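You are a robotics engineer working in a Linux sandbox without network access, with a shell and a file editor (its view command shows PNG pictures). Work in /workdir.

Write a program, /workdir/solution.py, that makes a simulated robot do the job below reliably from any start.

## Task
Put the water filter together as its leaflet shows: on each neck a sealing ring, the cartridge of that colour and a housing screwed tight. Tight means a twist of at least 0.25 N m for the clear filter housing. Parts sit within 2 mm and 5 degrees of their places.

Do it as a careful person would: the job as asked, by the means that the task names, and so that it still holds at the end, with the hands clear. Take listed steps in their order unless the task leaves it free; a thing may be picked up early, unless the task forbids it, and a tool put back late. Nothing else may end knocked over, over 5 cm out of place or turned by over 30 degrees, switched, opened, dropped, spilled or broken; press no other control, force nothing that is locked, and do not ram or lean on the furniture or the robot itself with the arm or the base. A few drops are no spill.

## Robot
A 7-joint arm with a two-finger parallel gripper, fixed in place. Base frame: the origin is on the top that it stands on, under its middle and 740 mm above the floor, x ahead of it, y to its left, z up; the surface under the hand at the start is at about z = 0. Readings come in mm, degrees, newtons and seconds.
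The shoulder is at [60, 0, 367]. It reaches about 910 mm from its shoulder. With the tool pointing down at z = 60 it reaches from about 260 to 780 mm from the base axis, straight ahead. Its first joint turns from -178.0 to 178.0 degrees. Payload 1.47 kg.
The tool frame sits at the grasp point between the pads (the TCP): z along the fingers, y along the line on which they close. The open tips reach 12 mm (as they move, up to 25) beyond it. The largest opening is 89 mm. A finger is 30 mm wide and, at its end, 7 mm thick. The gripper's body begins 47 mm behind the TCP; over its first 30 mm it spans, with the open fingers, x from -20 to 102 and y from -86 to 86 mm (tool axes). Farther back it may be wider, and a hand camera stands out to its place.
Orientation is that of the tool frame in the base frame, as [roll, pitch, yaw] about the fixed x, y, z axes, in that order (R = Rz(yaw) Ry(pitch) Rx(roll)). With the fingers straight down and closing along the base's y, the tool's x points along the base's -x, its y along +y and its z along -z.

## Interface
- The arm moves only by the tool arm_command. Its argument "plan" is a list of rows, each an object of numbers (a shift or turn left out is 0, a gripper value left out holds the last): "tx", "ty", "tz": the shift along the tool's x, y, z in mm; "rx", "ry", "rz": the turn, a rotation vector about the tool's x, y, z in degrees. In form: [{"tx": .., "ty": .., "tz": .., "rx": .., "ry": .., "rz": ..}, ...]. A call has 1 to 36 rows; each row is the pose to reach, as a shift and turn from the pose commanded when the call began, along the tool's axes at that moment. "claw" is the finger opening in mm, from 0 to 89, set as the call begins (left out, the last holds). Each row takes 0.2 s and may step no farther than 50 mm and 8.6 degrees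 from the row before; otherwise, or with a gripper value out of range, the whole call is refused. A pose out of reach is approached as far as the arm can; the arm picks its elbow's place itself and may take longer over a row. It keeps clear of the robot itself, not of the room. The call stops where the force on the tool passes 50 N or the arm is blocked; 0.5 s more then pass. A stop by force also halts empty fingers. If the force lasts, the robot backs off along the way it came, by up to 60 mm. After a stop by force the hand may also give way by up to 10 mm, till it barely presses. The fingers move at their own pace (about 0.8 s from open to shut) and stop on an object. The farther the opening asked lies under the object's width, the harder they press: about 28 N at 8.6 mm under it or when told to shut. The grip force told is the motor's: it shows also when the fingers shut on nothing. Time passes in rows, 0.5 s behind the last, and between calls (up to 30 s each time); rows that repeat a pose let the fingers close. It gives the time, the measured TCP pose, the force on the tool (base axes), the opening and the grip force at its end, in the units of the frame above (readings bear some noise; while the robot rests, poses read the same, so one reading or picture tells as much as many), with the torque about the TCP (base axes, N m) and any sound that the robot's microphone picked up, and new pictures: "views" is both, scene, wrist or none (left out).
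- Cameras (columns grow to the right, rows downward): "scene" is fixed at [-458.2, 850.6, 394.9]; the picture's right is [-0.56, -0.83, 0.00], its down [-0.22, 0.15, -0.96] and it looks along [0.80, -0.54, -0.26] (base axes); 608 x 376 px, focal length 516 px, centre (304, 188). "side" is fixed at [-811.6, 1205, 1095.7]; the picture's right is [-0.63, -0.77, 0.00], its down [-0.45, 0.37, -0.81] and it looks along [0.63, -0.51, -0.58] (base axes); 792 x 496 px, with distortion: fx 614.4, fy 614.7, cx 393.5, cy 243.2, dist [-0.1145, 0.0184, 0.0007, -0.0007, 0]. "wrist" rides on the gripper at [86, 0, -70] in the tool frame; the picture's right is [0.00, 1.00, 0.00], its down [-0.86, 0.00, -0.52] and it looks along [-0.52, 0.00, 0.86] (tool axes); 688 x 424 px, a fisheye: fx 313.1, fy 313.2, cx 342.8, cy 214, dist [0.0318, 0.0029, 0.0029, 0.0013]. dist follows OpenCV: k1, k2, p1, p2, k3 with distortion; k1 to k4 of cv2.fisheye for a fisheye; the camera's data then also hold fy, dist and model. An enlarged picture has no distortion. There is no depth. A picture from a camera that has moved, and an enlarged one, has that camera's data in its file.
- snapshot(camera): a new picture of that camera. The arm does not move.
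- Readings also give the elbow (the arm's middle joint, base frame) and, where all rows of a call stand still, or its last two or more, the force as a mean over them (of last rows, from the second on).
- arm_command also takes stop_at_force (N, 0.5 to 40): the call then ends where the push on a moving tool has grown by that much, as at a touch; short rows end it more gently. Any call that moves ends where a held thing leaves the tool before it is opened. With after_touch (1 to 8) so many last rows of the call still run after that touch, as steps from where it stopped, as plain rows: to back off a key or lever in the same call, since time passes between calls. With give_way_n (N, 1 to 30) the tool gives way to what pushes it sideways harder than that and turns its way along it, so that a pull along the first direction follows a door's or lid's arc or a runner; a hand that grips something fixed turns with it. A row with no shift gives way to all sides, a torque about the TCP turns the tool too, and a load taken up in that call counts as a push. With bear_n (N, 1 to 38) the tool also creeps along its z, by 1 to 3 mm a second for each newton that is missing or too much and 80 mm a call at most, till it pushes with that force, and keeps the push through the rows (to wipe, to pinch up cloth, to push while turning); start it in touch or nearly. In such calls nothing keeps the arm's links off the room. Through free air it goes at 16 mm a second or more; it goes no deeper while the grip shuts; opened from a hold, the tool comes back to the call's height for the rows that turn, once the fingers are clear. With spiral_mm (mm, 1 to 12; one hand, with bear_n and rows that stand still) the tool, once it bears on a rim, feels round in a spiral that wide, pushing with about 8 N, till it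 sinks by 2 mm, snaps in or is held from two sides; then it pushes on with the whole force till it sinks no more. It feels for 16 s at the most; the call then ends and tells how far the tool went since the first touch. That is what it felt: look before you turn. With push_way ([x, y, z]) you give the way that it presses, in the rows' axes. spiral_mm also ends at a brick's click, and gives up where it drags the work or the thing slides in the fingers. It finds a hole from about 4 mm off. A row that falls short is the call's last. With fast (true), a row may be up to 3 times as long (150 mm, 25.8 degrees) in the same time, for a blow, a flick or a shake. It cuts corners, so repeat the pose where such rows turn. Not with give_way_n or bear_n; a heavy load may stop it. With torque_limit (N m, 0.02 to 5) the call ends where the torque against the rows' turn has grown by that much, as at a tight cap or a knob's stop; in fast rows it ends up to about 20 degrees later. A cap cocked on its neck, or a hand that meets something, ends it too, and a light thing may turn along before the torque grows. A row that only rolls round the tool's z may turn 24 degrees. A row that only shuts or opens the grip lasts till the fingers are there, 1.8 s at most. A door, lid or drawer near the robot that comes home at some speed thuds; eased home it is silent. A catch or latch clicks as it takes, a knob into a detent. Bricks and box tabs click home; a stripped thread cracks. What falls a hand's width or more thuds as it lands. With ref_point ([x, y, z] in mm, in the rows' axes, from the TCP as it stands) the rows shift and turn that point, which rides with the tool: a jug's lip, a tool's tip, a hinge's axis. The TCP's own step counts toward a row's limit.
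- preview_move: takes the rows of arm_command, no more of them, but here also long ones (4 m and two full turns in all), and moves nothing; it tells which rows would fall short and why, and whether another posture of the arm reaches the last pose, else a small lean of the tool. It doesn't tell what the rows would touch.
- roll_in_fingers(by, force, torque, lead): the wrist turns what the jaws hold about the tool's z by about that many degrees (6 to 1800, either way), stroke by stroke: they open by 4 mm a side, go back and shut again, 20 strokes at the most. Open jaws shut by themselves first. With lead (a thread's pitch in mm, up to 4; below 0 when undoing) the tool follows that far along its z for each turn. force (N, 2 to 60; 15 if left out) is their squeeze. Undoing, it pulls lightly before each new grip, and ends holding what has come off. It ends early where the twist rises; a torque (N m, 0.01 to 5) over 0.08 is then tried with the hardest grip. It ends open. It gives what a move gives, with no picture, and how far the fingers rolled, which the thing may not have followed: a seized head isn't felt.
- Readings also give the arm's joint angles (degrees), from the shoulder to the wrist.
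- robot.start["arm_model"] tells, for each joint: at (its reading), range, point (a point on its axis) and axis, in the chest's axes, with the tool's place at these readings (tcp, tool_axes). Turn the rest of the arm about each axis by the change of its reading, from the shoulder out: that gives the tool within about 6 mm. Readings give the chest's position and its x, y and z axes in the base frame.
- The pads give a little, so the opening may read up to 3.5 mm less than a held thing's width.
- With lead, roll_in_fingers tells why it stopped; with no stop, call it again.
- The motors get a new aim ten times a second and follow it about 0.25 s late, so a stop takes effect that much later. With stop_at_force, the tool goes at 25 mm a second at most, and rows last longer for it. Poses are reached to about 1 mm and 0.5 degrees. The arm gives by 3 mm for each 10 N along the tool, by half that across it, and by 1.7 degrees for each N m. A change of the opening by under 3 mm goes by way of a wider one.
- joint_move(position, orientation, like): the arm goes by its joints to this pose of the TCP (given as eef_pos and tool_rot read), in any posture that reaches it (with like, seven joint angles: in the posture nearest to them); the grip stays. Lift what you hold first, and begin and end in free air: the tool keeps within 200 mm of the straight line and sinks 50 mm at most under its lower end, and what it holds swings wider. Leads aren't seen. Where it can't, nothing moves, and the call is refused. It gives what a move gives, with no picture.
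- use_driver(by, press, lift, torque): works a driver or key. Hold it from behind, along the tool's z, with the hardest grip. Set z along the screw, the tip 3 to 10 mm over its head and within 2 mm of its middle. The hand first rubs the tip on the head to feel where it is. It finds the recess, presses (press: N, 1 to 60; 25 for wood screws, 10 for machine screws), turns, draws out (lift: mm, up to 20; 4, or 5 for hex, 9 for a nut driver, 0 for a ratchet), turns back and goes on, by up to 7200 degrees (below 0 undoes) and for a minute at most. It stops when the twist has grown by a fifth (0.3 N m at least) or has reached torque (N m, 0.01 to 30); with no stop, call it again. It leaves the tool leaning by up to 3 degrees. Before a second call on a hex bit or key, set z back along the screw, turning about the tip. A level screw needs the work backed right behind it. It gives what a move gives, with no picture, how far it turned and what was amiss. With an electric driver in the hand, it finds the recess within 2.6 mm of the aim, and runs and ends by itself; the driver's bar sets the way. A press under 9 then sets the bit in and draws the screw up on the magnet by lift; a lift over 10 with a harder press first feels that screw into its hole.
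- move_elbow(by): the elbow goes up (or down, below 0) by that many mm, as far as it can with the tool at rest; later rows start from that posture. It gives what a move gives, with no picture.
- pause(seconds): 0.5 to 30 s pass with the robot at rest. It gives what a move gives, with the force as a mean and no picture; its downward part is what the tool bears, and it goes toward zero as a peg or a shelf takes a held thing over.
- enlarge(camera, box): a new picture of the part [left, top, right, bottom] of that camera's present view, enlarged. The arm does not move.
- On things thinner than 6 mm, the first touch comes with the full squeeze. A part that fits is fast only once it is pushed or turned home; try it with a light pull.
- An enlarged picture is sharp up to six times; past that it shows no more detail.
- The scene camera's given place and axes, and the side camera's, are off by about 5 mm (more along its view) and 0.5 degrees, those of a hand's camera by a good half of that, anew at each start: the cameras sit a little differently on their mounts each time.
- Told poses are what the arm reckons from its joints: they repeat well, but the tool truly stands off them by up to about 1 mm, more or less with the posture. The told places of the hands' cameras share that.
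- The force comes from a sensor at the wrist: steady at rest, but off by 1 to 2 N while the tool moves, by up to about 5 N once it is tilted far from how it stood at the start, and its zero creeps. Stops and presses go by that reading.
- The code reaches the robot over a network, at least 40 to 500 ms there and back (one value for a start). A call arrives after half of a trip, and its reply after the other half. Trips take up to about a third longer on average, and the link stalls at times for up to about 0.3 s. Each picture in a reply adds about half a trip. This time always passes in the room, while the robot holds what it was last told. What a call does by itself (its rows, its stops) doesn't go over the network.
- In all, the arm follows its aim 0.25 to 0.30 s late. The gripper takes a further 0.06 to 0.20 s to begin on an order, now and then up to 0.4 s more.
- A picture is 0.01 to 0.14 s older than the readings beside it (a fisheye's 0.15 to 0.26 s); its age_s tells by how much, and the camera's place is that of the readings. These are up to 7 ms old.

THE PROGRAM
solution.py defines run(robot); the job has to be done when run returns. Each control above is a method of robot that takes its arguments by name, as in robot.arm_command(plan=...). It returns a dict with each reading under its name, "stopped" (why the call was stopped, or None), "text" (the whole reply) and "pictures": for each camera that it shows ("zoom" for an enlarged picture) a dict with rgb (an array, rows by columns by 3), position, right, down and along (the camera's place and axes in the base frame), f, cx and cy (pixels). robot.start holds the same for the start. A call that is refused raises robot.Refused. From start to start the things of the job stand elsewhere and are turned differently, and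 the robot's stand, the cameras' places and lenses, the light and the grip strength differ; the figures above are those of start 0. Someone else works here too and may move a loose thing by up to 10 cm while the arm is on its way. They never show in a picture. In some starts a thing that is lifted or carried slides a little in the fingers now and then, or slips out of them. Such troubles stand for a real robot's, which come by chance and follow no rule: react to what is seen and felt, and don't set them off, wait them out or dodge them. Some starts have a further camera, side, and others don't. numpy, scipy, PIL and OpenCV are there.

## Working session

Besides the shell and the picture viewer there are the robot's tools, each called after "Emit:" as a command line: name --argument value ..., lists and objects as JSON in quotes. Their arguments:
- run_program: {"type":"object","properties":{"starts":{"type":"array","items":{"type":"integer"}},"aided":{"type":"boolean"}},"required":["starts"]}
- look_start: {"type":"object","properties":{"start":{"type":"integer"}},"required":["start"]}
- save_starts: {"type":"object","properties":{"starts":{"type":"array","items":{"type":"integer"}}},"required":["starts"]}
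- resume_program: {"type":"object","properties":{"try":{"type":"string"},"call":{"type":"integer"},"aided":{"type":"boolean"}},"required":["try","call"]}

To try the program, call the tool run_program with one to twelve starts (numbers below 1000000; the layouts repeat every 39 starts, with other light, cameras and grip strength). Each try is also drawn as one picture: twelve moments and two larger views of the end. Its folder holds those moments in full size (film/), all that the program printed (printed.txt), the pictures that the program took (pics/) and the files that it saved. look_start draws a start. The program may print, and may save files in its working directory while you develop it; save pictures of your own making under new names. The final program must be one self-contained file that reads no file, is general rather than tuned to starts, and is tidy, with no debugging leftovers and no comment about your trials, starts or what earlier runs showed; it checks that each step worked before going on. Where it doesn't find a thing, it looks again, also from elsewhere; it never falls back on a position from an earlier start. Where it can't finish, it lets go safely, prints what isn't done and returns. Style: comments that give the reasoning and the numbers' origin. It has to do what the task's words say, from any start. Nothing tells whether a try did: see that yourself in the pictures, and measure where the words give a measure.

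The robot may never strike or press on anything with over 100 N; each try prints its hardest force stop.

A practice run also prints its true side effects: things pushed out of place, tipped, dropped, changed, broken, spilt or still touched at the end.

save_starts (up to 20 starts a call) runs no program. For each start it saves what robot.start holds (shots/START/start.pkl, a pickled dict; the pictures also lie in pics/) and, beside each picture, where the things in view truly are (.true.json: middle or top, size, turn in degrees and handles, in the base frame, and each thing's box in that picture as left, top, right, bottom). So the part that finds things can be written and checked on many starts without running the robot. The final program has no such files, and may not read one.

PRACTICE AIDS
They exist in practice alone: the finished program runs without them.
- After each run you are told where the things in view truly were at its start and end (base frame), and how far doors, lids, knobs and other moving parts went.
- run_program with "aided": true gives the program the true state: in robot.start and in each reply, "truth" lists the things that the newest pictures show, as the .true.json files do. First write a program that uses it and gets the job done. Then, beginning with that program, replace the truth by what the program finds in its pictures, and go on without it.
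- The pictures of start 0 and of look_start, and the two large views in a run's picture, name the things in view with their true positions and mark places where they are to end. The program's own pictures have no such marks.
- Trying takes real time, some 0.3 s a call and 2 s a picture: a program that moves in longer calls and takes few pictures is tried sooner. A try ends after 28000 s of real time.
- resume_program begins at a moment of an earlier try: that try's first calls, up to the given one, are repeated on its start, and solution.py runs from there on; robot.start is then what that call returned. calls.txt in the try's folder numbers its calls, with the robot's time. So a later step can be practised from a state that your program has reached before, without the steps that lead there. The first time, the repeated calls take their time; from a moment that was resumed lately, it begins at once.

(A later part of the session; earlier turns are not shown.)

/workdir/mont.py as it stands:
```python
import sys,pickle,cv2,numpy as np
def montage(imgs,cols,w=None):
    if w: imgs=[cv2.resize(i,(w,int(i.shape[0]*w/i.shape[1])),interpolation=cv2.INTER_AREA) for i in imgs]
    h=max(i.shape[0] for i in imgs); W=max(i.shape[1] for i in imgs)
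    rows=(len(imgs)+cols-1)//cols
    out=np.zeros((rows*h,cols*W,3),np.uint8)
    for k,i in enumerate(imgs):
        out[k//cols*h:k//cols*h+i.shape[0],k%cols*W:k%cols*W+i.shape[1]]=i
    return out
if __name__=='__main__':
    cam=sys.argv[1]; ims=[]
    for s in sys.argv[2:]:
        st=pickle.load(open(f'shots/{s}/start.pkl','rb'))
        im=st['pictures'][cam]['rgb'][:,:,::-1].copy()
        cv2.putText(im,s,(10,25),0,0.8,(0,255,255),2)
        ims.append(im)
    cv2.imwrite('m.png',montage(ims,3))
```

View /workdir/m1.png

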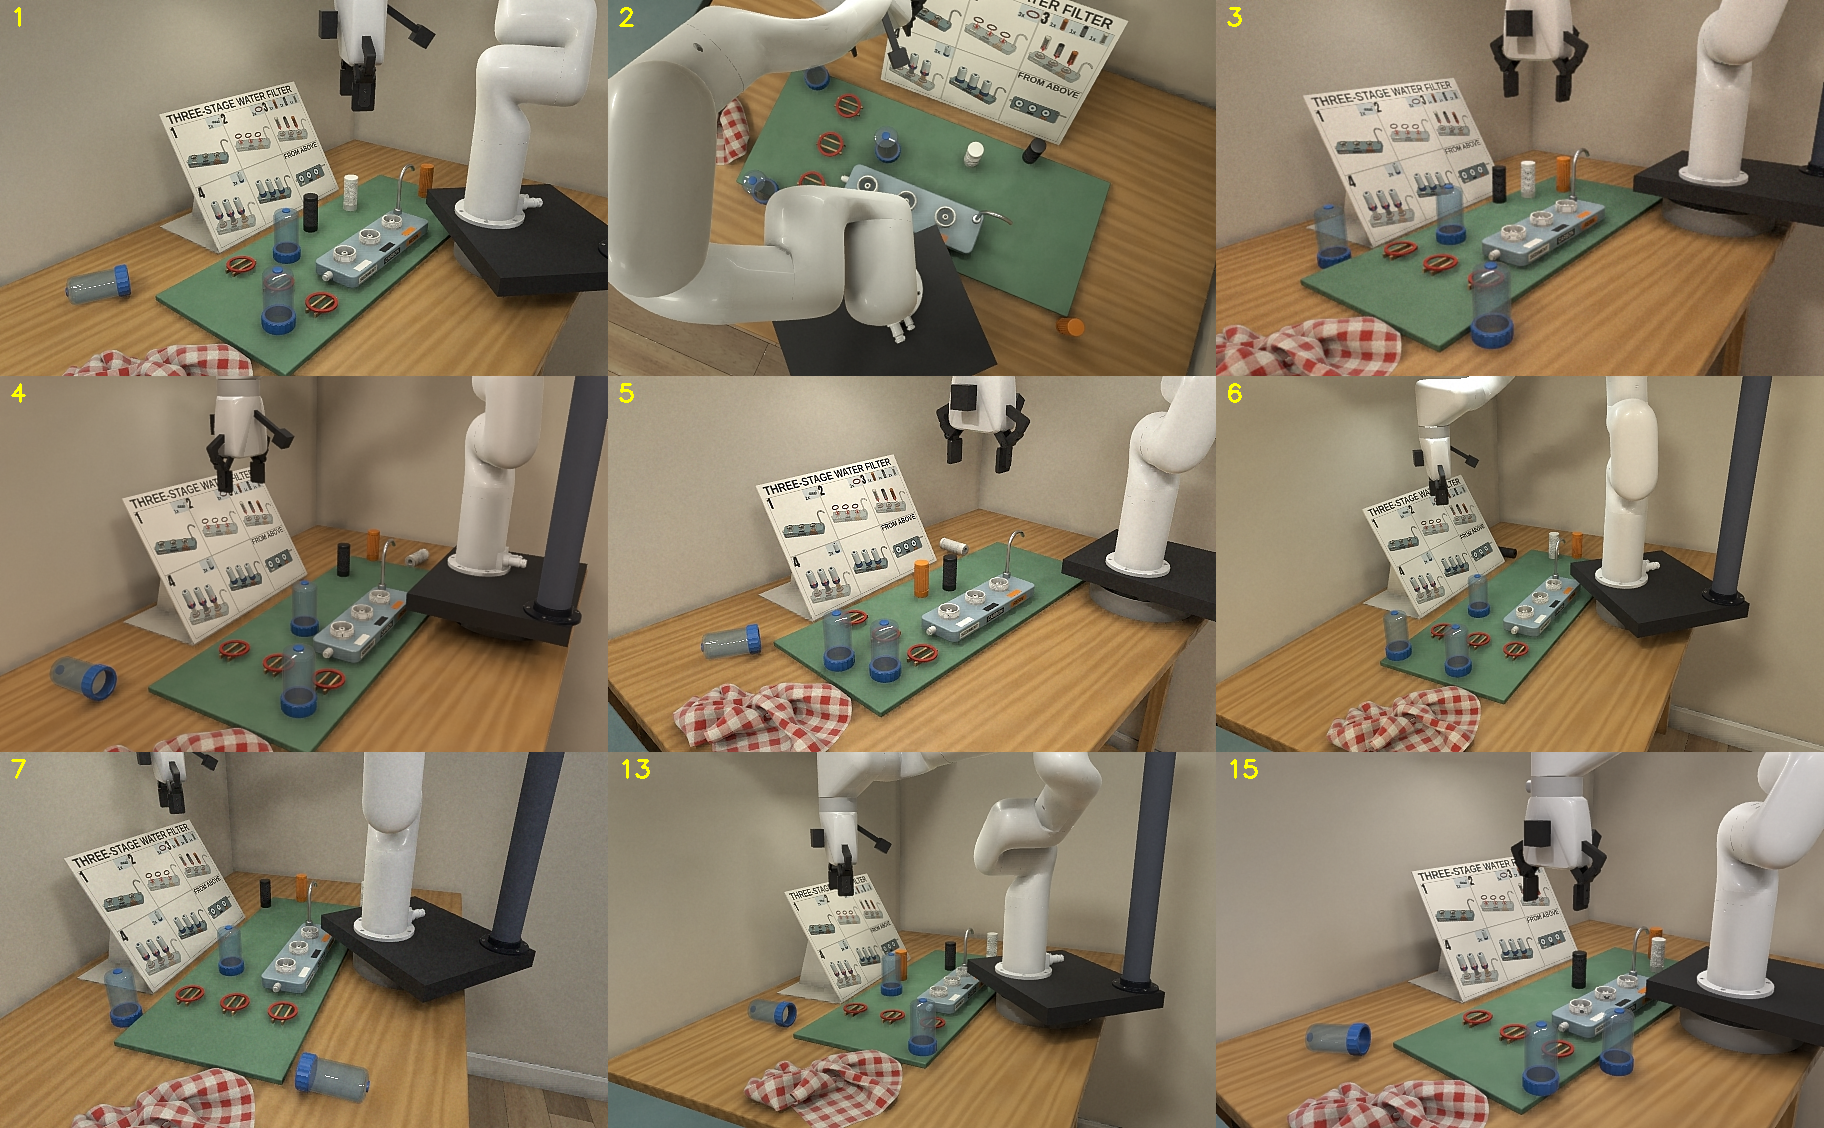

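View /workdir/m.png

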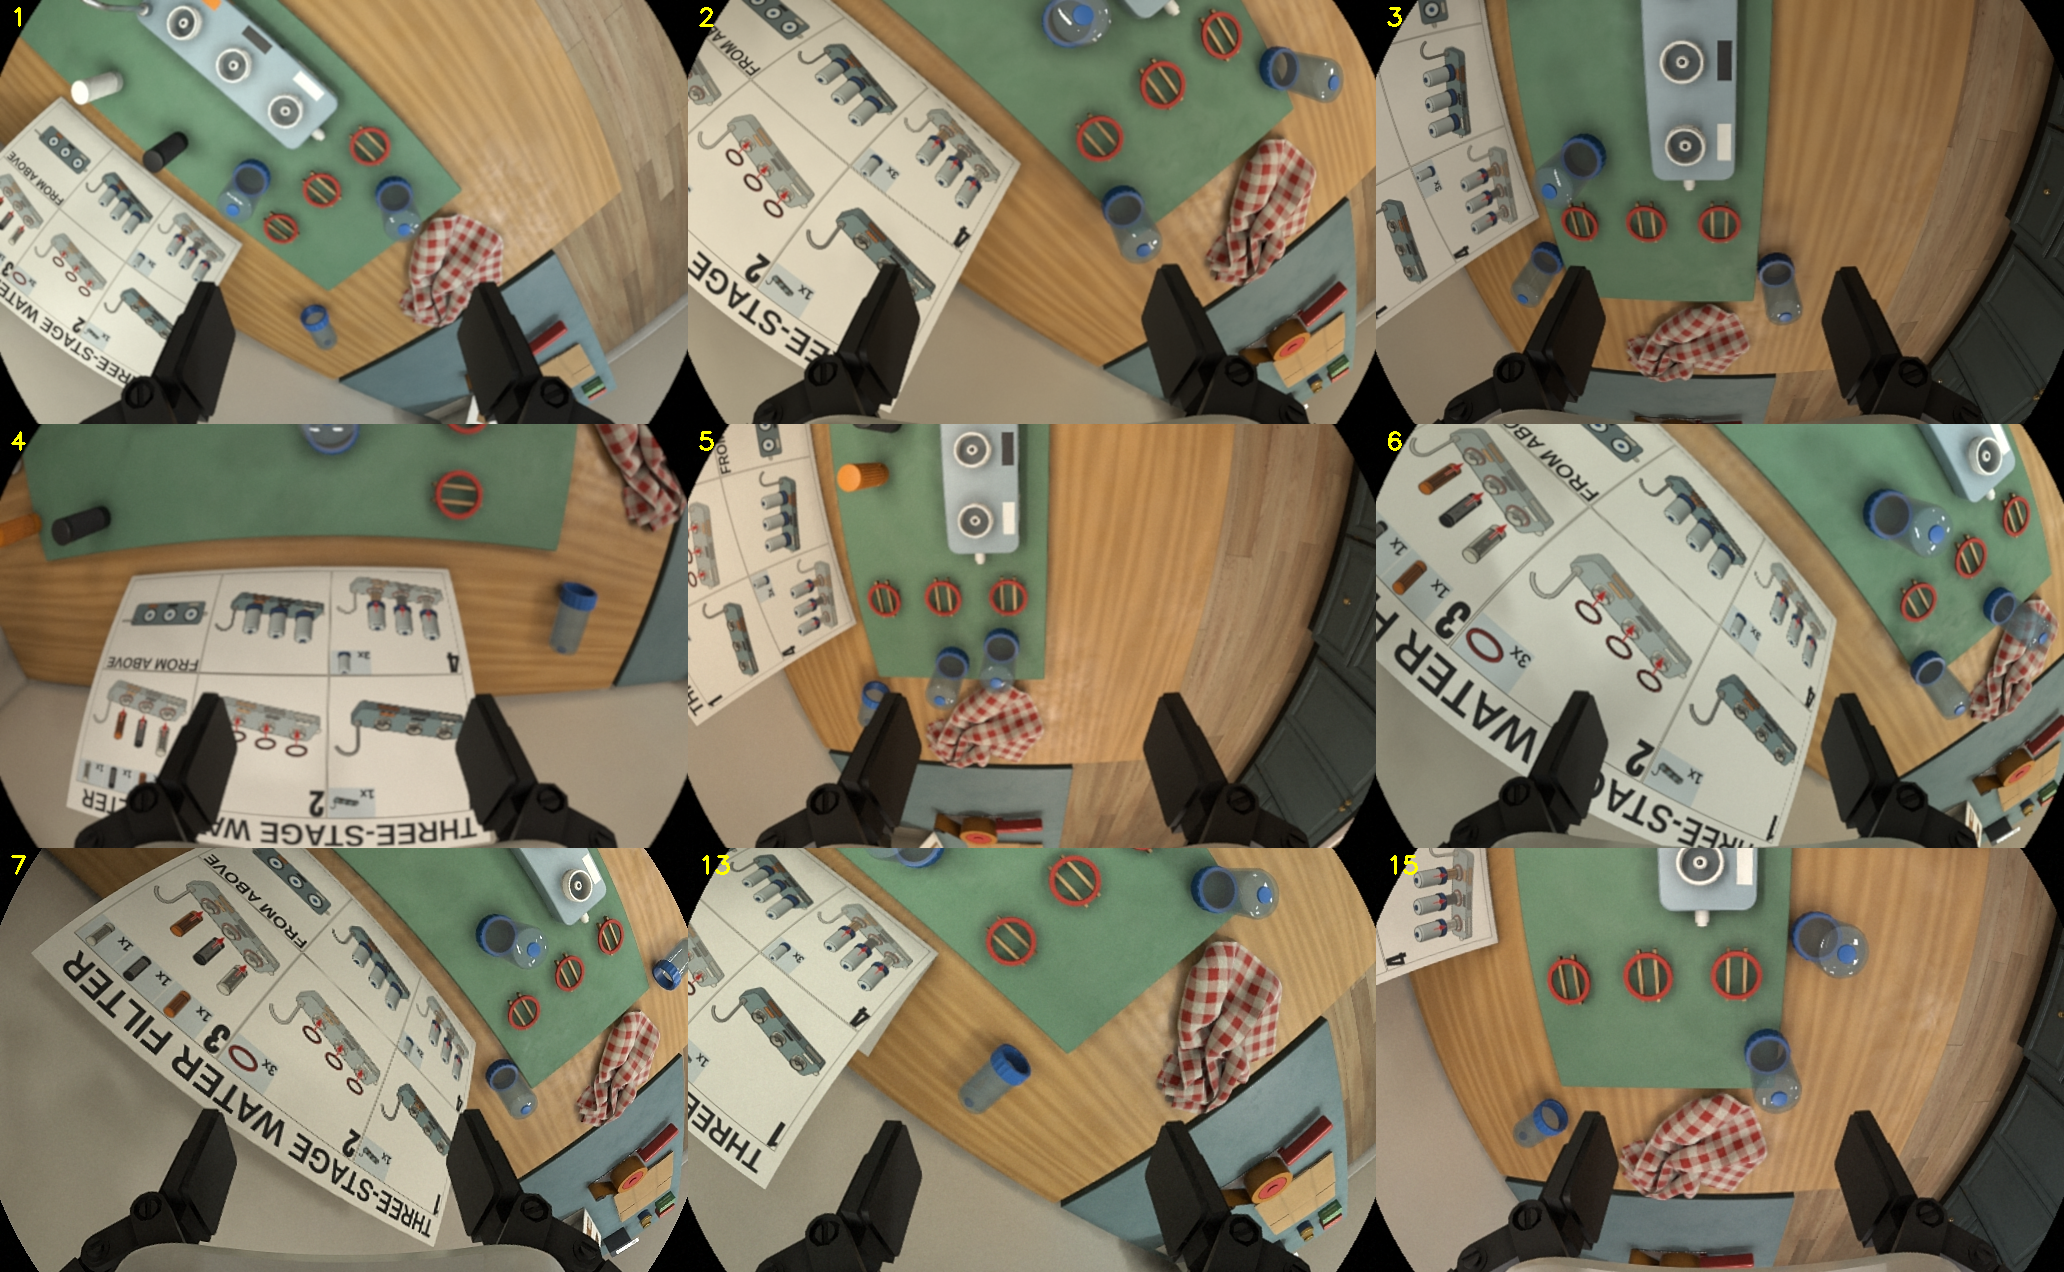

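```bash
cd /workdir; cat > solution.py <<'E'
import numpy as np, pickle
from scipy.spatial.transform import Rotation as Rot
def Rm(rpy): return Rot.from_euler('xyz',rpy,degrees=True).as_matrix()
class A:
    def __init__(s,robot):
        s.r=robot; s.p=np.array(robot.start['eef_pos'],float); s.R=Rm(robot.start['tool_rot']); s.n=0
    def go(s,p,R=None,**k):
        p=np.array(p,float); R=s.R if R is None else R
        d=s.R.T@(p-s.p); rv=Rot.from_matrix(s.R.T@R).as_rotvec(degrees=True)
        n=int(max(np.ceil(np.linalg.norm(d)/40),np.ceil(np.linalg.norm(rv)/8),1))
        plan=[dict(zip(['tx','ty','tz','rx','ry','rz'],map(float,np.r_[d,rv]*(i+1)/n))) for i in range(n)]
        o=s.r.arm_command(plan=plan,**k); s.p=p; s.R=R
        print(o['text']); return o
    def keep(s,o):
        pickle.dump(o,open(f'o{s.n}.pkl','wb')); s.n+=1
def down(yaw,tilt=0):
    return Rot.from_euler('z',yaw,degrees=True).as_matrix()@np.diag([-1.,1,-1])@Rot.from_euler('y',tilt,degrees=True).as_matrix()
def run(robot):
    a=A(robot)
    print(robot.start.keys())
    for box in [(160,95,370,250),(270,220,420,310),(125,215,270,325),(350,175,500,250)]:
        a.keep(robot.enlarge(camera='scene',box=list(box)))
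    a.go([300,320,280],down(0)); a.keep(robot.snapshot(camera='wrist'))
    a.go([330,320,260],down(0,-25)); a.keep(robot.snapshot(camera='wrist'))
    a.keep(robot.enlarge(camera='wrist',box=[170,100,520,424]))
    a.go([250,380,200],down(0)); 
    a.go([213,380,110],down(0)); a.keep(robot.snapshot(camera='wrist'))
    a.keep(robot.enlarge(camera='wrist',box=[260,110,430,280]))
    a.go([279,530,200],down(0)); 
    a.go([279,530,100],down(0)); a.keep(robot.snapshot(camera='wrist'))
    a.keep(robot.enlarge(camera='wrist',box=[260,110,430,280]))
E
```

```text
(no output)
```

Emit:
run_program --starts '[0]' --aided true

```text
start 0: the program ran to its end; ended at 14 s after 17 calls; force stops 0; side effects: none; picture: runs/003_start0/film.png
truly, at the start (base frame, mm): red sealing ring middle [184.0, 530.0, 22.0], turned 90.0 degrees; white filter cartridge middle [384.0, 108.0, 52.0], turned 119.0 degrees; red sealing ring middle [279.0, 530.0, 22.0], turned 90.0 degrees; black filter cartridge middle [264.0, 60.0, 52.0], turned -94.0 degrees; red sealing ring middle [374.0, 530.0, 22.0], turned 90.0 degrees; orange filter cartridge middle [247.0, -81.0, 40.0], turned 91.0 degrees; clear filter housing middle [99.0, 533.0, 51.0], turned 123.0 degrees; clear filter housing middle [330.0, 618.0, 63.0], turned 112.0 degrees; clear filter housing middle [378.0, 316.0, 63.0], turned -161.0 degrees; filter base middle [213.0, 300.0, 79.0], turned -90.0 degrees; green parts board middle [279.0, 315.0, 10.0], turned -90.0 degrees
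truly, at the end (base frame, mm): red sealing ring middle [184.0, 530.0, 22.0], turned 90.0 degrees; white filter cartridge middle [384.0, 108.0, 52.0], turned 119.0 degrees; red sealing ring middle [279.0, 530.0, 22.0], turned 90.0 degrees; black filter cartridge middle [264.0, 60.0, 52.0], turned -94.0 degrees; red sealing ring middle [374.0, 530.0, 22.0], turned 90.0 degrees; orange filter cartridge middle [247.0, -81.0, 40.0], turned 91.0 degrees; clear filter housing middle [99.0, 533.0, 51.0], turned 123.0 degrees; clear filter housing middle [330.0, 618.0, 63.0], turned 112.0 degrees; clear filter housing middle [378.0, 316.0, 63.0], turned -161.0 degrees; green parts board middle [279.0, 315.0, 10.0], turned -90.0 degrees; filter base middle [213.0, 300.0, 79.0], turned -90.0 degrees; red napkin middle [262.0, 830.0, 15.0], its own corners [[311.0, 868.0, 1.0], [365.0, 816.0, 1.0], [214.0, 731.0, 6.0], [180.0, 932.0, 1.0]], 35% lying open; filter leaflet middle [549.0, 270.0, 133.0], turned -89.0 degrees
tion', 'chest axes', 'truth', 'pictures', 'arm_model'])
time: 3.7
eef_pos: [299.4, 319.2, 280.4]
tool_rot: [-180.0, 0.0, 179.9]
force: [-0.1, 0.1, -0.2]
torque: [-0.02, -0.02, 0.0]
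gripper_width: 88.8
grasp_force: 0.0
joint angles: [59.6, -10.2, -6.3, 135.9, -1.3, 54.2, -125.8]
elbow: [65.0, -2.9, 664.9]
joints allow a turn about the tool's z of: [300.0, -50.0]
chest position: [-0.1, -0.1, 367.0]
chest axes: [[1.0, -0.0001, 0.0], [0.0001, 1.0, 0.0], [0.0, 0.0, 1.0]]
time: 5.6
eef_pos: [329.5, 319.8, 260.3]
tool_rot: [180.0, 24.9, 179.8]
force: [0.2, 0.1, -0.1]
torque: [-0.01, 0.02, -0.01]
gripper_width: 88.8
grasp_force: 0.0
joint angles: [53.6, -11.7, 3.3, 146.0, -34.9, 36.8, -96.1]
elbow: [53.0, -4.9, 665.1]
joints allow a turn about the tool's z of: [310.0, -80.0]
chest position: [-0.1, -0.1, 367.0]
chest axes: [[1.0, 0.0, 0.0], [0.0, 1.0, 0.0], [0.0, 0.0, 1.0]]
time: 8.0
eef_pos: [249.0, 380.5, 199.9]
tool_rot: [180.0, 0.0, 179.8]
force: [-0.1, 0.0, -0.3]
torque: [0.01, -0.01, -0.01]
gripper_width: 88.8
grasp_force: 0.0
joint angles: [59.8, 3.0, 3.7, 136.5, -0.3, 40.5, -116.0]
elbow: [90.9, 60.0, 657.1]
joints allow a turn about the tool's z of: [290.0, -60.0]
chest position: [-0.1, -0.1, 367.0]
chest axes: [[1.0, 0.0, 0.0], [0.0, 1.0, 0.0], [0.0, 0.0, 1.0]]
time: 9.5
eef_pos: [213.0, 379.5, 110.1]
tool_rot: [180.0, 0.0, 179.8]
force: [0.1, -0.4, 0.2]
torque: [0.05, 0.02, 0.0]
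gripper_width: 88.8
grasp_force: 0.0
joint angles: [64.8, 14.2, 3.0, 141.7, -1.8, 24.1, -110.4]
elbow: [110.1, 112.0, 638.0]
joints allow a turn about the tool's z of: [330.0, -110.0]
chest position: [-0.1, -0.1, 367.0]
chest axes: [[1.0, 0.0, 0.0], [0.0, 1.0, 0.0], [0.0, 0.0, 1.0]]
time: 12.0
eef_pos: [279.1, 529.7, 199.9]
tool_rot: [-179.9, 0.0, 179.8]
force: [0.0, 0.1, -0.2]
torque: [0.0, -0.01, 0.0]
gripper_width: 88.8
grasp_force: 0.0
joint angles: [65.2, 27.7, 2.7, 101.4, -1.6, 51.0, -111.2]
elbow: [134.0, 167.1, 601.9]
joints allow a turn about the tool's z of: [320.0, -70.0]
chest position: [-0.1, -0.1, 367.0]
chest axes: [[1.0, 0.0, 0.0], [0.0, 1.0, 0.0], [0.0, 0.0, 1.0]]
time: 13.5
eef_pos: [279.4, 531.1, 101.5]
tool_rot: [179.8, 0.1, 179.8]
force: [0.1, 0.3, 0.5]
torque: [-0.01, -0.01, 0.0]
gripper_width: 88.8
grasp_force: 0.0
joint angles: [64.5, 38.1, 3.4, 102.9, -3.4, 38.9, -110.1]
elbow: [152.9, 202.0, 564.9]
joints allow a turn about the tool's z of: [320.0, -90.0]
chest position: [-0.1, -0.1, 367.0]
chest axes: [[1.0, 0.0, 0.0], [0.0, 1.0, 0.0], [0.0, 0.0, 1.0]]
```

```bash
cd /workdir; ls runs/003_start0 runs/003_start0/pics; cat runs/003_start0/calls.txt; python3 -c "
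import cv2,glob
from mont import montage
fs=sorted(glob.glob('runs/003_start0/pics/*zoom*.png'))
for f in fs: print(f,cv2.imread(f).shape)
cv2.imwrite('m.png',montage([cv2.imread(f) for f in fs[:4]],2))
"
```

```text
runs/003_start0:
calls.txt
film
film.png
o0.pkl
o1.pkl
o10.pkl
o2.pkl
o3.pkl
o4.pkl
o5.pkl
o6.pkl
o7.pkl
o8.pkl
o9.pkl
pics
printed.txt
solution.py

runs/003_start0/pics:
000_scene.json
000_scene.png
000_side.json
000_side.png
000_wrist.json
000_wrist.png
001_zoom.json
001_zoom.png
002_zoom.json
002_zoom.png
003_zoom.json
003_zoom.png
004_zoom.json
004_zoom.png
006_wrist.json
006_wrist.png
009_wrist.json
009_wrist.png
010_zoom.json
010_zoom.png
013_wrist.json
013_wrist.png
014_zoom.json
014_zoom.png
018_wrist.json
018_wrist.png
019_zoom.json
019_zoom.png
1 0.2 s enlarge
2 0.6 s enlarge
3 1.0 s enlarge
4 1.4 s enlarge
5 3.7 s arm_command
6 3.9 s snapshot
7 5.6 s arm_command
8 5.9 s snapshot
9 6.3 s enlarge
10 8.0 s arm_command
11 9.5 s arm_command
12 9.7 s snapshot
13 10.1 s enlarge
14 12.0 s arm_command
15 13.5 s arm_command
16 13.8 s snapshot
17 14.2 s enlarge
runs/003_start0/pics/001_zoom.png (376, 608, 3)
runs/003_start0/pics/002_zoom.png (376, 608, 3)
runs/003_start0/pics/003_zoom.png (376, 608, 3)
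runs/003_start0/pics/004_zoom.png (376, 608, 3)
runs/003_start0/pics/010_zoom.png (688, 688, 3)
runs/003_start0/pics/014_zoom.png (688, 688, 3)
runs/003_start0/pics/019_zoom.png (688, 688, 3)
```

View /workdir/m.png

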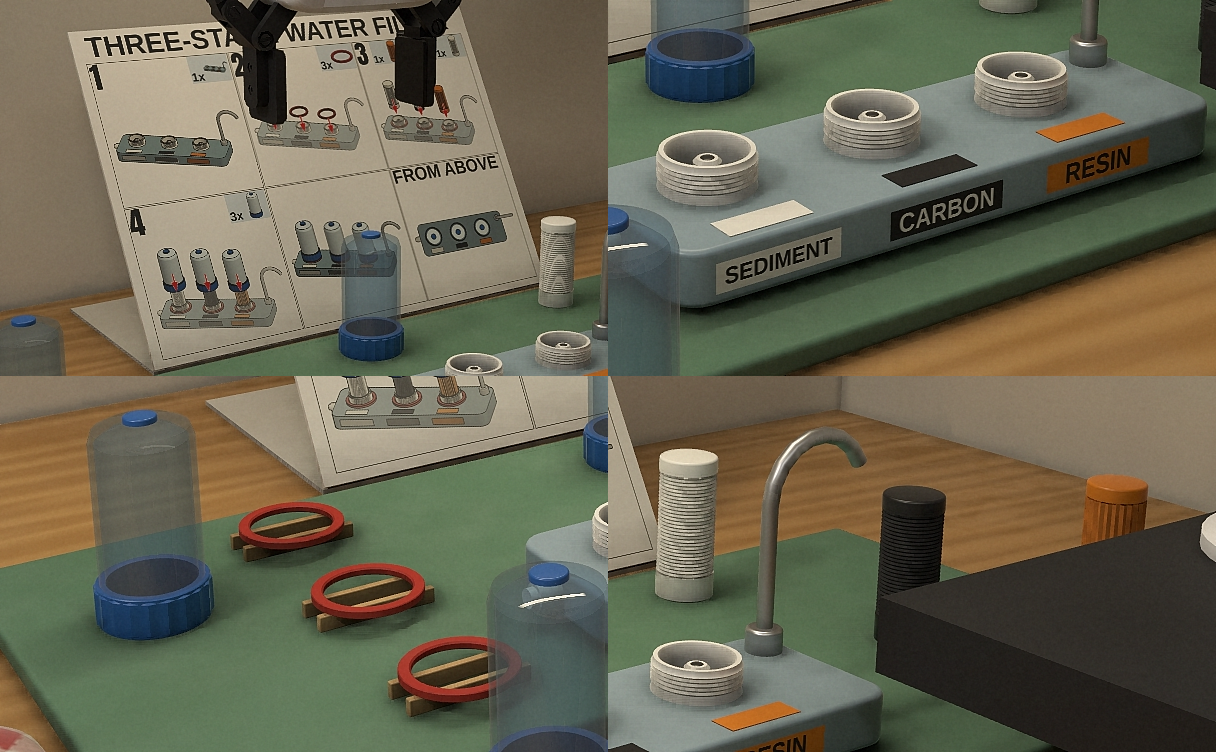

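```bash
cd /workdir; python3 -c "
import cv2,glob
from mont import montage
d='runs/003_start0/pics/'
cv2.imwrite('m.png',montage([cv2.imread(d+f) for f in ['010_zoom.png','014_zoom.png','019_zoom.png','009_wrist.png','013_wrist.png','018_wrist.png']],3))
"; cat runs/003_start0/pics/014_zoom.json;  cat runs/003_start0/pics/013_wrist.json
```

```text
{"position": [127.0, 380.2, 180.6], "right": [0.0027, 1.0, 0.0013], "down": [0.8563, -0.003, 0.5165], "along": [0.5165, -0.0003, -0.8563], "f": 1196.5, "cx": 334.5, "cy": 423.5, "age_s": 0.236}{"position": [126.9, 380.2, 180.4], "right": [0.0024, 1.0, 0.0008], "down": [0.8564, -0.0025, 0.5164], "along": [0.5164, -0.0006, -0.8564], "f": 313.1, "cx": 342.8, "cy": 214.0, "fy": 313.2, "dist": [0.0318, 0.0029, 0.0029, 0.0013], "model": "fisheye", "age_s": 0.242}
```

View /workdir/m.png

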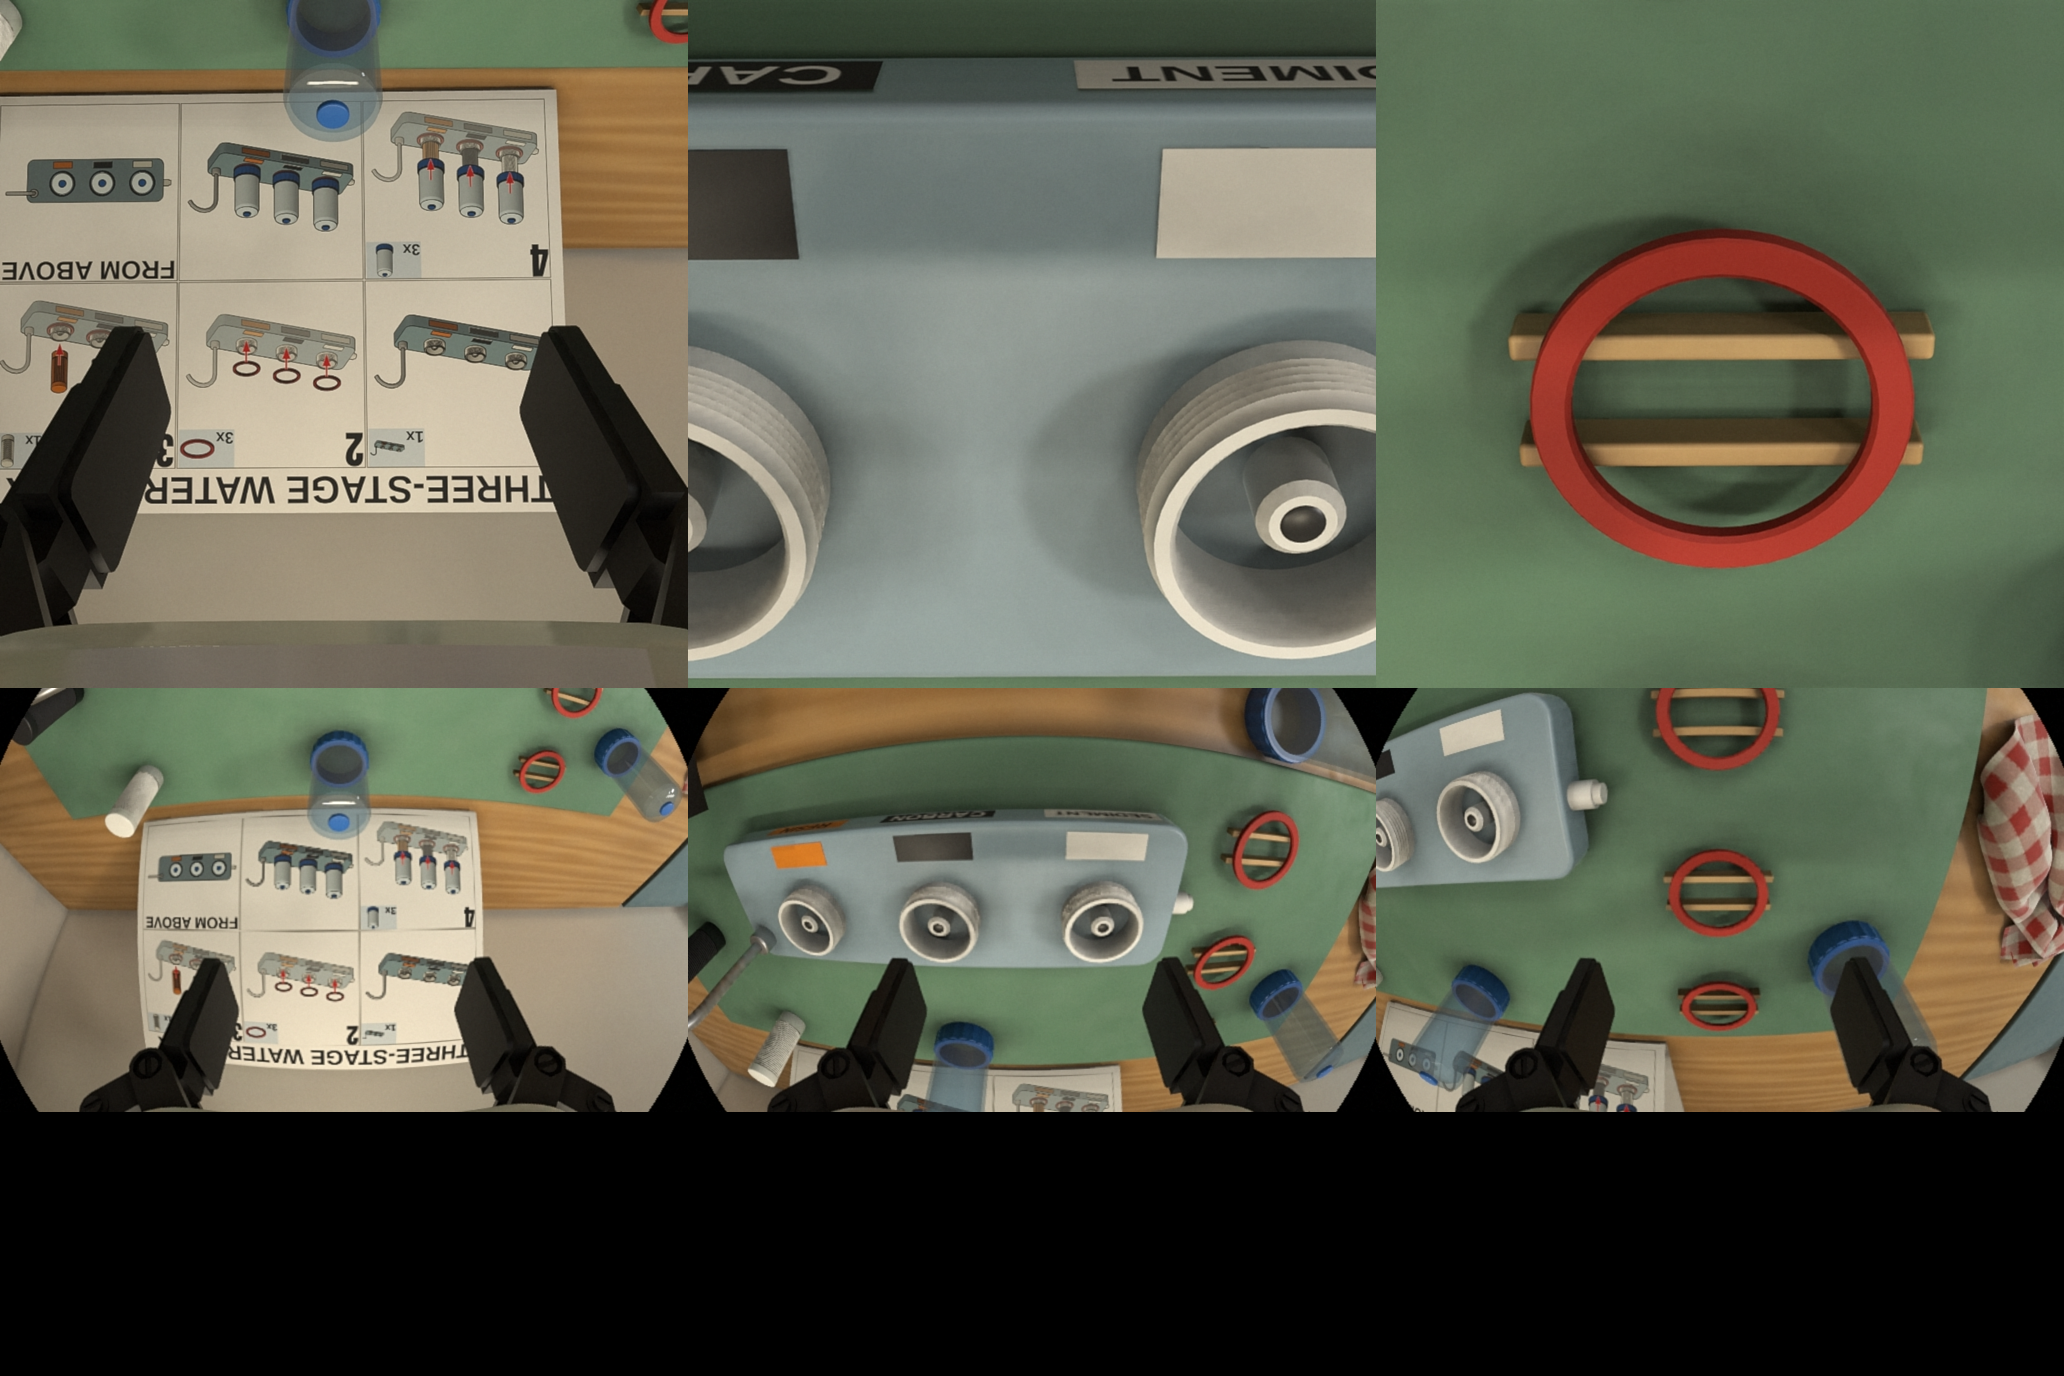

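View /workdir/runs/003_start0/film.png

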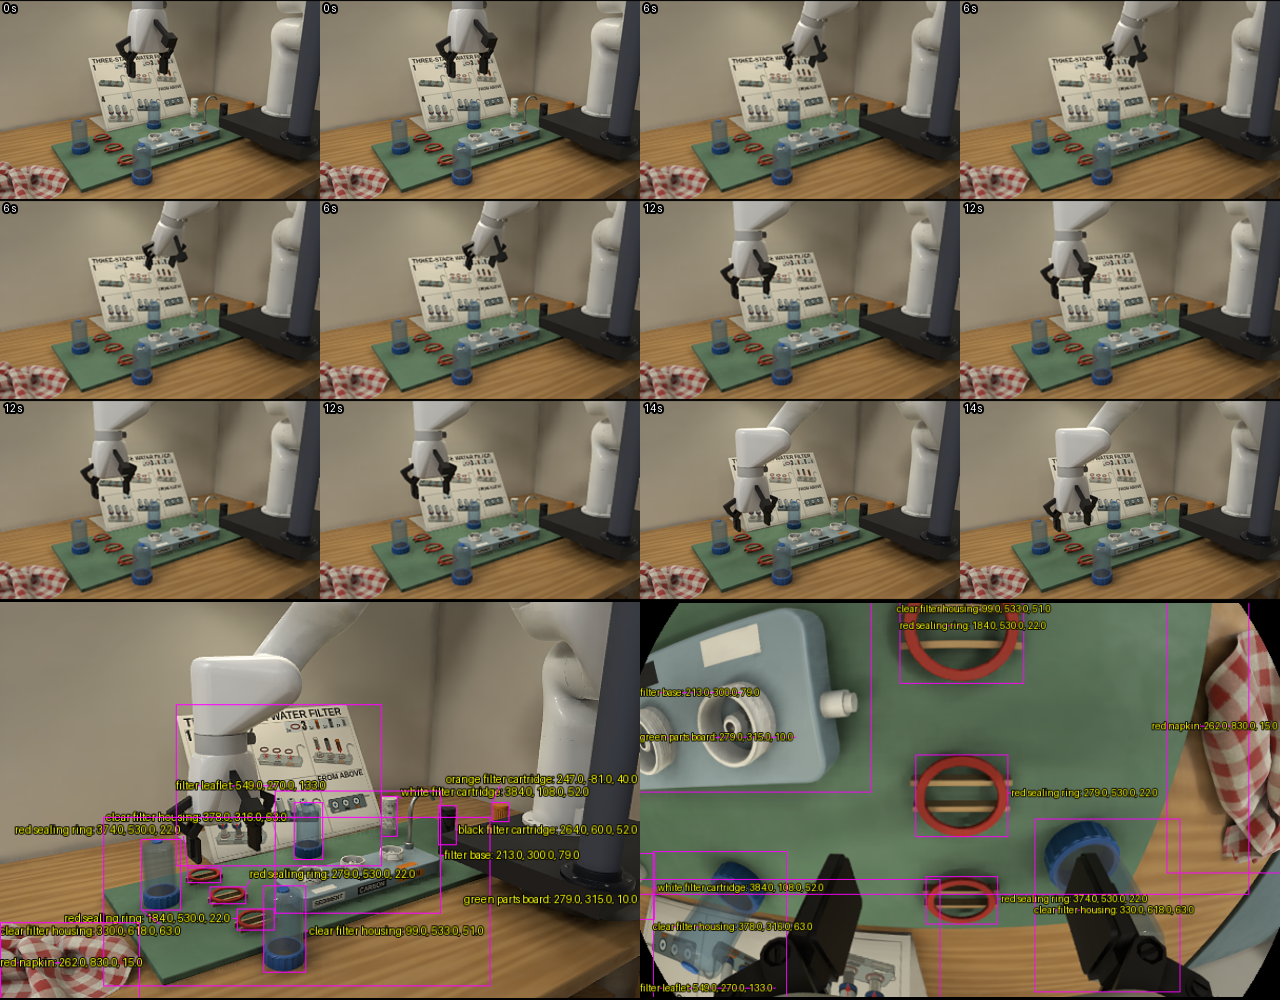

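```bash
cd /workdir; cat > dev.py <<'E'
import numpy as np, pickle, cv2, json, glob
from scipy.spatial.transform import Rotation as Rot
def Rm(rpy): return Rot.from_euler('xyz',rpy,degrees=True).as_matrix()
class Cam:
    def __init__(s,p):
        s.rgb=p.get('rgb'); s.o=np.array(p['position'],float)
        M=np.array([p['right'],p['down'],p['along']],float).T
        u,_,v=np.linalg.svd(M); s.R=u@v
        s.f=np.array([p['f'],p.get('fy',p['f'])]); s.c=np.array([p['cx'],p['cy']],float)
        s.model=p.get('model'); s.k=np.array(p.get('dist',[0]*5),float)
    def px(s,P):
        q=(np.asarray(P,float)-s.o)@s.R
        if s.model=='fisheye':
            r=np.hypot(q[...,0],q[...,1])+1e-12; t=np.arctan2(r,q[...,2]); t2=t*t
            td=t*(1+t2*(s.k[0]+t2*(s.k[1]+t2*(s.k[2]+t2*s.k[3]))))
            return q[...,:2]*(td/r)[...,None]*s.f+s.c
        x=q[...,:2]/q[...,2:]
        if s.model=='radial':
            r2=(x*x).sum(-1,keepdims=True); x=x*(1+r2*(s.k[0]+r2*s.k[1]))
        return x*s.f+s.c
    def ray(s,uv):
        x=(np.asarray(uv,float)-s.c)/s.f
        if s.model=='fisheye':
            td=np.linalg.norm(x,axis=-1,keepdims=True)+1e-12; t=td.copy()
            for _ in range(8):
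                t2=t*t; t=td/(1+t2*(s.k[0]+t2*(s.k[1]+t2*(s.k[2]+t2*s.k[3]))))
            d=np.concatenate([x/td*np.sin(t),np.cos(t)],-1)
        else:
            y=x.copy()
            if s.model=='radial':
                for _ in range(8):
                    r2=(y*y).sum(-1,keepdims=True); y=x/(1+r2*(s.k[0]+r2*s.k[1]))
            d=np.concatenate([y,np.ones_like(y[...,:1])],-1)
        return d@s.R.T
    def on(s,uv,z):
        d=s.ray(uv); return s.o+d*((z-s.o[2])/d[...,2:])
def load(path):
    p=json.load(open(path+'.json')); p['rgb']=cv2.imread(path+'.png')[:,:,::-1].copy(); return p
E
python3 -c "
from dev import *
c=Cam(load('runs/003_start0/pics/013_wrist'))
for z in (55,60,65,70): print(z,c.on([[121,238],[250,240],[415,241]],z).round(1).tolist())
c=Cam(load('runs/003_start0/pics/002_zoom'))
a=Cam(load('runs/003_start0/pics/013_wrist'))
def tri(L):
    A=0;b=0
    for c,uv in L:
        d=c.ray(uv); d/=np.linalg.norm(d); M=np.eye(3)-np.outer(d,d); A=A+M; b=b+M@c.o
    return np.linalg.solve(A,b)
b=Cam(load('runs/003_start0/pics/018_wrist'))
print(tri([(a,[415,241]),(b,[97,132])]), tri([(a,[415,241]),(c,[98,157])]))
c=Cam(load('runs/003_start0/pics/019_zoom'))
P=c.on([[155,400],[538,400],[196,400],[496,400]],24);print(P, np.linalg.norm(P[0]-P[1]),np.linalg.norm(P[2]-P[3]))
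"

```

```text
55 [[218.5, 250.2, 55.0], [217.8, 333.0, 55.0], [218.5, 416.4, 55.0]]
60 [[214.9, 255.4, 60.0], [214.2, 334.9, 60.0], [214.8, 415.0, 60.0]]
65 [[211.2, 260.6, 65.0], [210.5, 336.7, 65.0], [211.2, 413.5, 65.0]]
70 [[207.6, 265.8, 70.0], [206.9, 338.6, 70.0], [207.5, 412.1, 70.0]]
[219.38399875 417.11302764  52.89274638] [215.90612612 415.05390499  56.58339846]
[[277.05303635 505.08422687  24.        ]
 [277.24071518 558.98751245  24.        ]
 [277.07311932 510.85226191  24.        ]
 [277.22012607 553.0741068   24.        ]] 53.903612314449674 42.22210081607244
```

```bash
cd /workdir; cat > head.py <<'E'
import numpy as np, pickle, cv2, json
from scipy.spatial.transform import Rotation as Rot
E
sed -n '3,/^def load/p' dev.py | sed '$d' >> head.py
cat >> head.py <<'E'
def brief(o):
    t=o['text'].split('\n')
    skip=('elbow','chest','joints allow')
    return ' | '.join(x for x in t if not x.startswith(skip))
class A:
    def __init__(s,robot):
        s.r=robot; s.p=np.array(robot.start['eef_pos'],float); s.R=Rm(robot.start['tool_rot']); s.n=0; s.quiet=False
    def rows(s,p,R=None,step=40,astep=8):
        p=np.array(p,float); R=s.R if R is None else R
        d=s.R.T@(p-s.p); rv=Rot.from_matrix(s.R.T@R).as_rotvec(degrees=True)
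        n=int(max(np.ceil(np.linalg.norm(d)/step),np.ceil(np.linalg.norm(rv)/astep),1))
        return [dict(zip(['tx','ty','tz','rx','ry','rz'],map(float,np.r_[d,rv]*(i+1)/n))) for i in range(n)]
    def go(s,p,R=None,step=40,hold=0,**k):
        plan=s.rows(p,R,step); plan+=[plan[-1]]*hold
        o=s.r.arm_command(plan=plan,**k); s.p=np.array(p,float); s.R=s.R if R is None else R
        if o['stopped'] or 'bear_n' in k: s.sync(o)
        if not s.quiet: print('go',np.round(p,1),k,brief(o))
        return o
    def sync(s,o):
        s.p=np.array(o['eef_pos'],float); s.R=Rm(o['tool_rot'])
    def claw(s,w,n=5):
        o=s.r.arm_command(plan=[{}]*n if False else [{'tx':0}]*n,claw=w); print('claw',w,brief(o)); return o
    def keep(s,o):
        pickle.dump(o,open(f'o{s.n}.pkl','wb')); s.n+=1; return o
    def snap(s): return s.keep(s.r.snapshot(camera='wrist'))
    def zoom(s,cam,P,half):
        if cam=='wrist':
            pic=dict(s.r.start['pictures']['wrist']); pic['position']=s.p+s.R@[86,0,-70]
            pic['right']=s.R@[0,1,0]; pic['down']=s.R@[-.8565,0,-.5162]; pic['along']=s.R@[-.5162,0,.8565]
        else: pic=s.r.start['pictures'][cam]
        c=Cam(pic); u,v=c.px(P); h=half/np.linalg.norm(c.o-P)*c.f[0]
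        H,W=pic['rgb'].shape[:2]
        return s.keep(s.r.enlarge(camera=cam,box=[int(max(0,u-h)),int(max(0,v-h)),int(min(W,u+h)),int(min(H,v+h))]))
def down(yaw,tilt=0):
    return Rot.from_euler('z',yaw,degrees=True).as_matrix()@np.diag([-1.,1,-1])@Rot.from_euler('y',tilt,degrees=True).as_matrix()
def truth(o,name=''):
    for t in o.get('truth',[]):
        if name in t['name']: print('   T',t['name'],t['centre'],t.get('size'),'yaw',t.get('yaw'),'tilt',t.get('tilt'),{k:v for k,v in t.items() if k not in('name','centre','size','yaw','tilt','box','foot_top_z')})
E
cat head.py - > solution.py <<'E'
def run(robot):
    a=A(robot)
    N=np.array([213,335,58.])
    a.go([213,335,250],down(0))
    for yaw in (0,-90,-180,-270):
        a.go([213,335,200],down(yaw))
        a.go([213,335,130],down(yaw),hold=2)
        a.snap(); a.zoom('wrist',N,35)
        a.go([213,335,200],down(yaw))
    a.go([213,335,200],down(-180))
    a.go([213,335,200],down(-60))
    print(robot.preview_move(plan=[{'tx':100},{'tx':100,'ty':-200},{'tx':100,'ty':-300,'tz':50}]))
    print(robot.preview_move(plan=[{'rz':-100},{'rz':-200}]))
    print(robot.preview_move(plan=[{'tz':30}]))
    for w in (89,55,30):
        a.claw(w); a.zoom('scene',a.p+[0,0,70],130); a.snap()
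    a.go([213,335,200],down(30))
    a.zoom('scene',a.p+[0,0,70],130)
    a.zoom('scene',np.array([213,200,80.]),100)
E
```

```text
(no output)
```

Emit:
run_program --starts '[0]' --aided true

```text
start 0: the program ran to its end; ended at 48 s after 38 calls; force stops 0; side effects: none; picture: runs/004_start0/film.png
truly, at the start (base frame, mm): red sealing ring middle [184.0, 530.0, 22.0], turned 90.0 degrees; white filter cartridge middle [384.0, 108.0, 52.0], turned 119.0 degrees; red sealing ring middle [279.0, 530.0, 22.0], turned 90.0 degrees; black filter cartridge middle [264.0, 60.0, 52.0], turned -94.0 degrees; red sealing ring middle [374.0, 530.0, 22.0], turned 90.0 degrees; orange filter cartridge middle [247.0, -81.0, 40.0], turned 91.0 degrees; clear filter housing middle [99.0, 533.0, 51.0], turned 123.0 degrees; clear filter housing middle [330.0, 618.0, 63.0], turned 112.0 degrees; clear filter housing middle [378.0, 316.0, 63.0], turned -161.0 degrees; filter base middle [213.0, 300.0, 79.0], turned -90.0 degrees; green parts board middle [279.0, 315.0, 10.0], turned -90.0 degrees
truly, at the end (base frame, mm): red sealing ring middle [184.0, 530.0, 22.0], turned 90.0 degrees; white filter cartridge middle [384.0, 108.0, 52.0], turned 119.0 degrees; red sealing ring middle [279.0, 530.0, 22.0], turned 90.0 degrees; black filter cartridge middle [264.0, 60.0, 52.0], turned -94.0 degrees; red sealing ring middle [374.0, 530.0, 22.0], turned 90.0 degrees; orange filter cartridge middle [247.0, -81.0, 40.0], turned 91.0 degrees; clear filter housing middle [99.0, 533.0, 51.0], turned 123.0 degrees; clear filter housing middle [330.0, 618.0, 63.0], turned 112.0 degrees; clear filter housing middle [378.0, 316.0, 63.0], turned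 -161.0 degrees; filter base middle [213.0, 300.0, 79.0], turned -90.0 degrees; green parts board middle [279.0, 315.0, 10.0], turned -90.0 degrees; filter leaflet middle [549.0, 270.0, 133.0], turned -89.0 degrees
, 22.0], 'size': [53.0, 53.0, 4.0], 'yaw': 90.0, 'tilt': 0, 'foot_top_z': [20.0, 24.0]}, {'name': 'black filter cartridge', 'centre': [264.0, 60.0, 52.0], 'size': [32.0, 32.0, 80.0], 'yaw': -94.0, 'tilt': 0, 'foot_top_z': [12.0, 92.0]}, {'name': 'red sealing ring', 'centre': [374.0, 530.0, 22.0], 'size': [53.0, 53.0, 4.0], 'yaw': 90.0, 'tilt': 0, 'foot_top_z': [20.0, 24.0]}, {'name': 'orange filter cartridge', 'centre': [247.0, -81.0, 40.0], 'size': [32.0, 32.0, 80.0], 'yaw': 91.0, 'tilt': 0, 'foot_top_z': [0.0, 80.0]}, {'name': 'clear filter housing', 'centre': [99.0, 533.0, 51.0], 'size': [51.0, 51.0, 102.0], 'yaw': 123.0, 'tilt': 0, 'foot_top_z': [0.0, 102.0]}, {'name': 'clear filter housing', 'centre': [330.0, 618.0, 63.0], 'size': [51.0, 51.0, 102.0], 'yaw': 112.0, 'tilt': 0, 'foot_top_z': [12.0, 114.0]}, {'name': 'clear filter housing', 'centre': [378.0, 316.0, 63.0], 'size': [51.0, 51.0, 102.0], 'yaw': -161.0, 'tilt': 0, 'foot_top_z': [12.0, 114.0]}, {'name': 'filter base', 'centre': [213.0, 300.0, 79.0], 'size': [351.0, 92.0, 135.0], 'yaw': -90.0, 'tilt': 0, 'foot_top_z': [12.0, 147.0]}, {'name': 'green parts board', 'centre': [279.0, 315.0, 10.0], 'size': [740.0, 300.0, 20.0], 'yaw': -90.0, 'tilt': 0, 'foot_top_z': [0.0, 20.0]}, {'name': 'filter leaflet', 'centre': [549.0, 270.0, 133.0], 'size': [420.0, 193.0, 265.0], 'yaw': -89.0, 'tilt': 0, 'foot_top_z': [0.0, 265.0]}], 'pictures': {}}
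claw 89 time: 36.8 | eef_pos: [212.3, 335.2, 200.0] | tool_rot: [179.9, 0.0, 119.9] | force: [-0.3, -0.1, -0.3] | mean force: [-0.05, -0.32, -0.15] | torque: [0.02, -0.04, 0.0] | gripper_width: 88.8 | grasp_force: 0.1 | joint angles: [58.2, -7.1, 7.5, 148.0, 1.4, 38.9, -55.3]
claw 55 time: 39.9 | eef_pos: [212.3, 335.2, 200.0] | tool_rot: [179.9, 0.0, 119.9] | force: [-0.1, -0.2, -0.3] | mean force: [-0.16, -0.22, -0.24] | torque: [0.03, 0.0, 0.0] | gripper_width: 54.8 | grasp_force: 0.0 | joint angles: [58.2, -7.1, 7.5, 148.0, 1.4, 38.9, -55.3]
claw 30 time: 42.9 | eef_pos: [212.3, 335.2, 199.9] | tool_rot: [179.9, 0.0, 119.8] | force: [0.3, -0.3, -0.3] | mean force: [-0.14, -0.26, -0.26] | torque: [0.05, 0.04, 0.0] | gripper_width: 30.0 | grasp_force: 0.0 | joint angles: [58.2, -7.1, 7.5, 148.0, 1.3, 38.9, -55.3]
go [213 335 200] {} time: 46.9 | eef_pos: [213.1, 334.6, 200.5] | tool_rot: [179.8, 0.0, -149.9] | force: [0.1, -0.3, -0.3] | torque: [0.04, 0.02, 0.0] | gripper_width: 30.0 | grasp_force: 0.0 | joint angles: [63.3, -7.1, 2.1, 148.1, 0.7, 39.0, -145.3]
```

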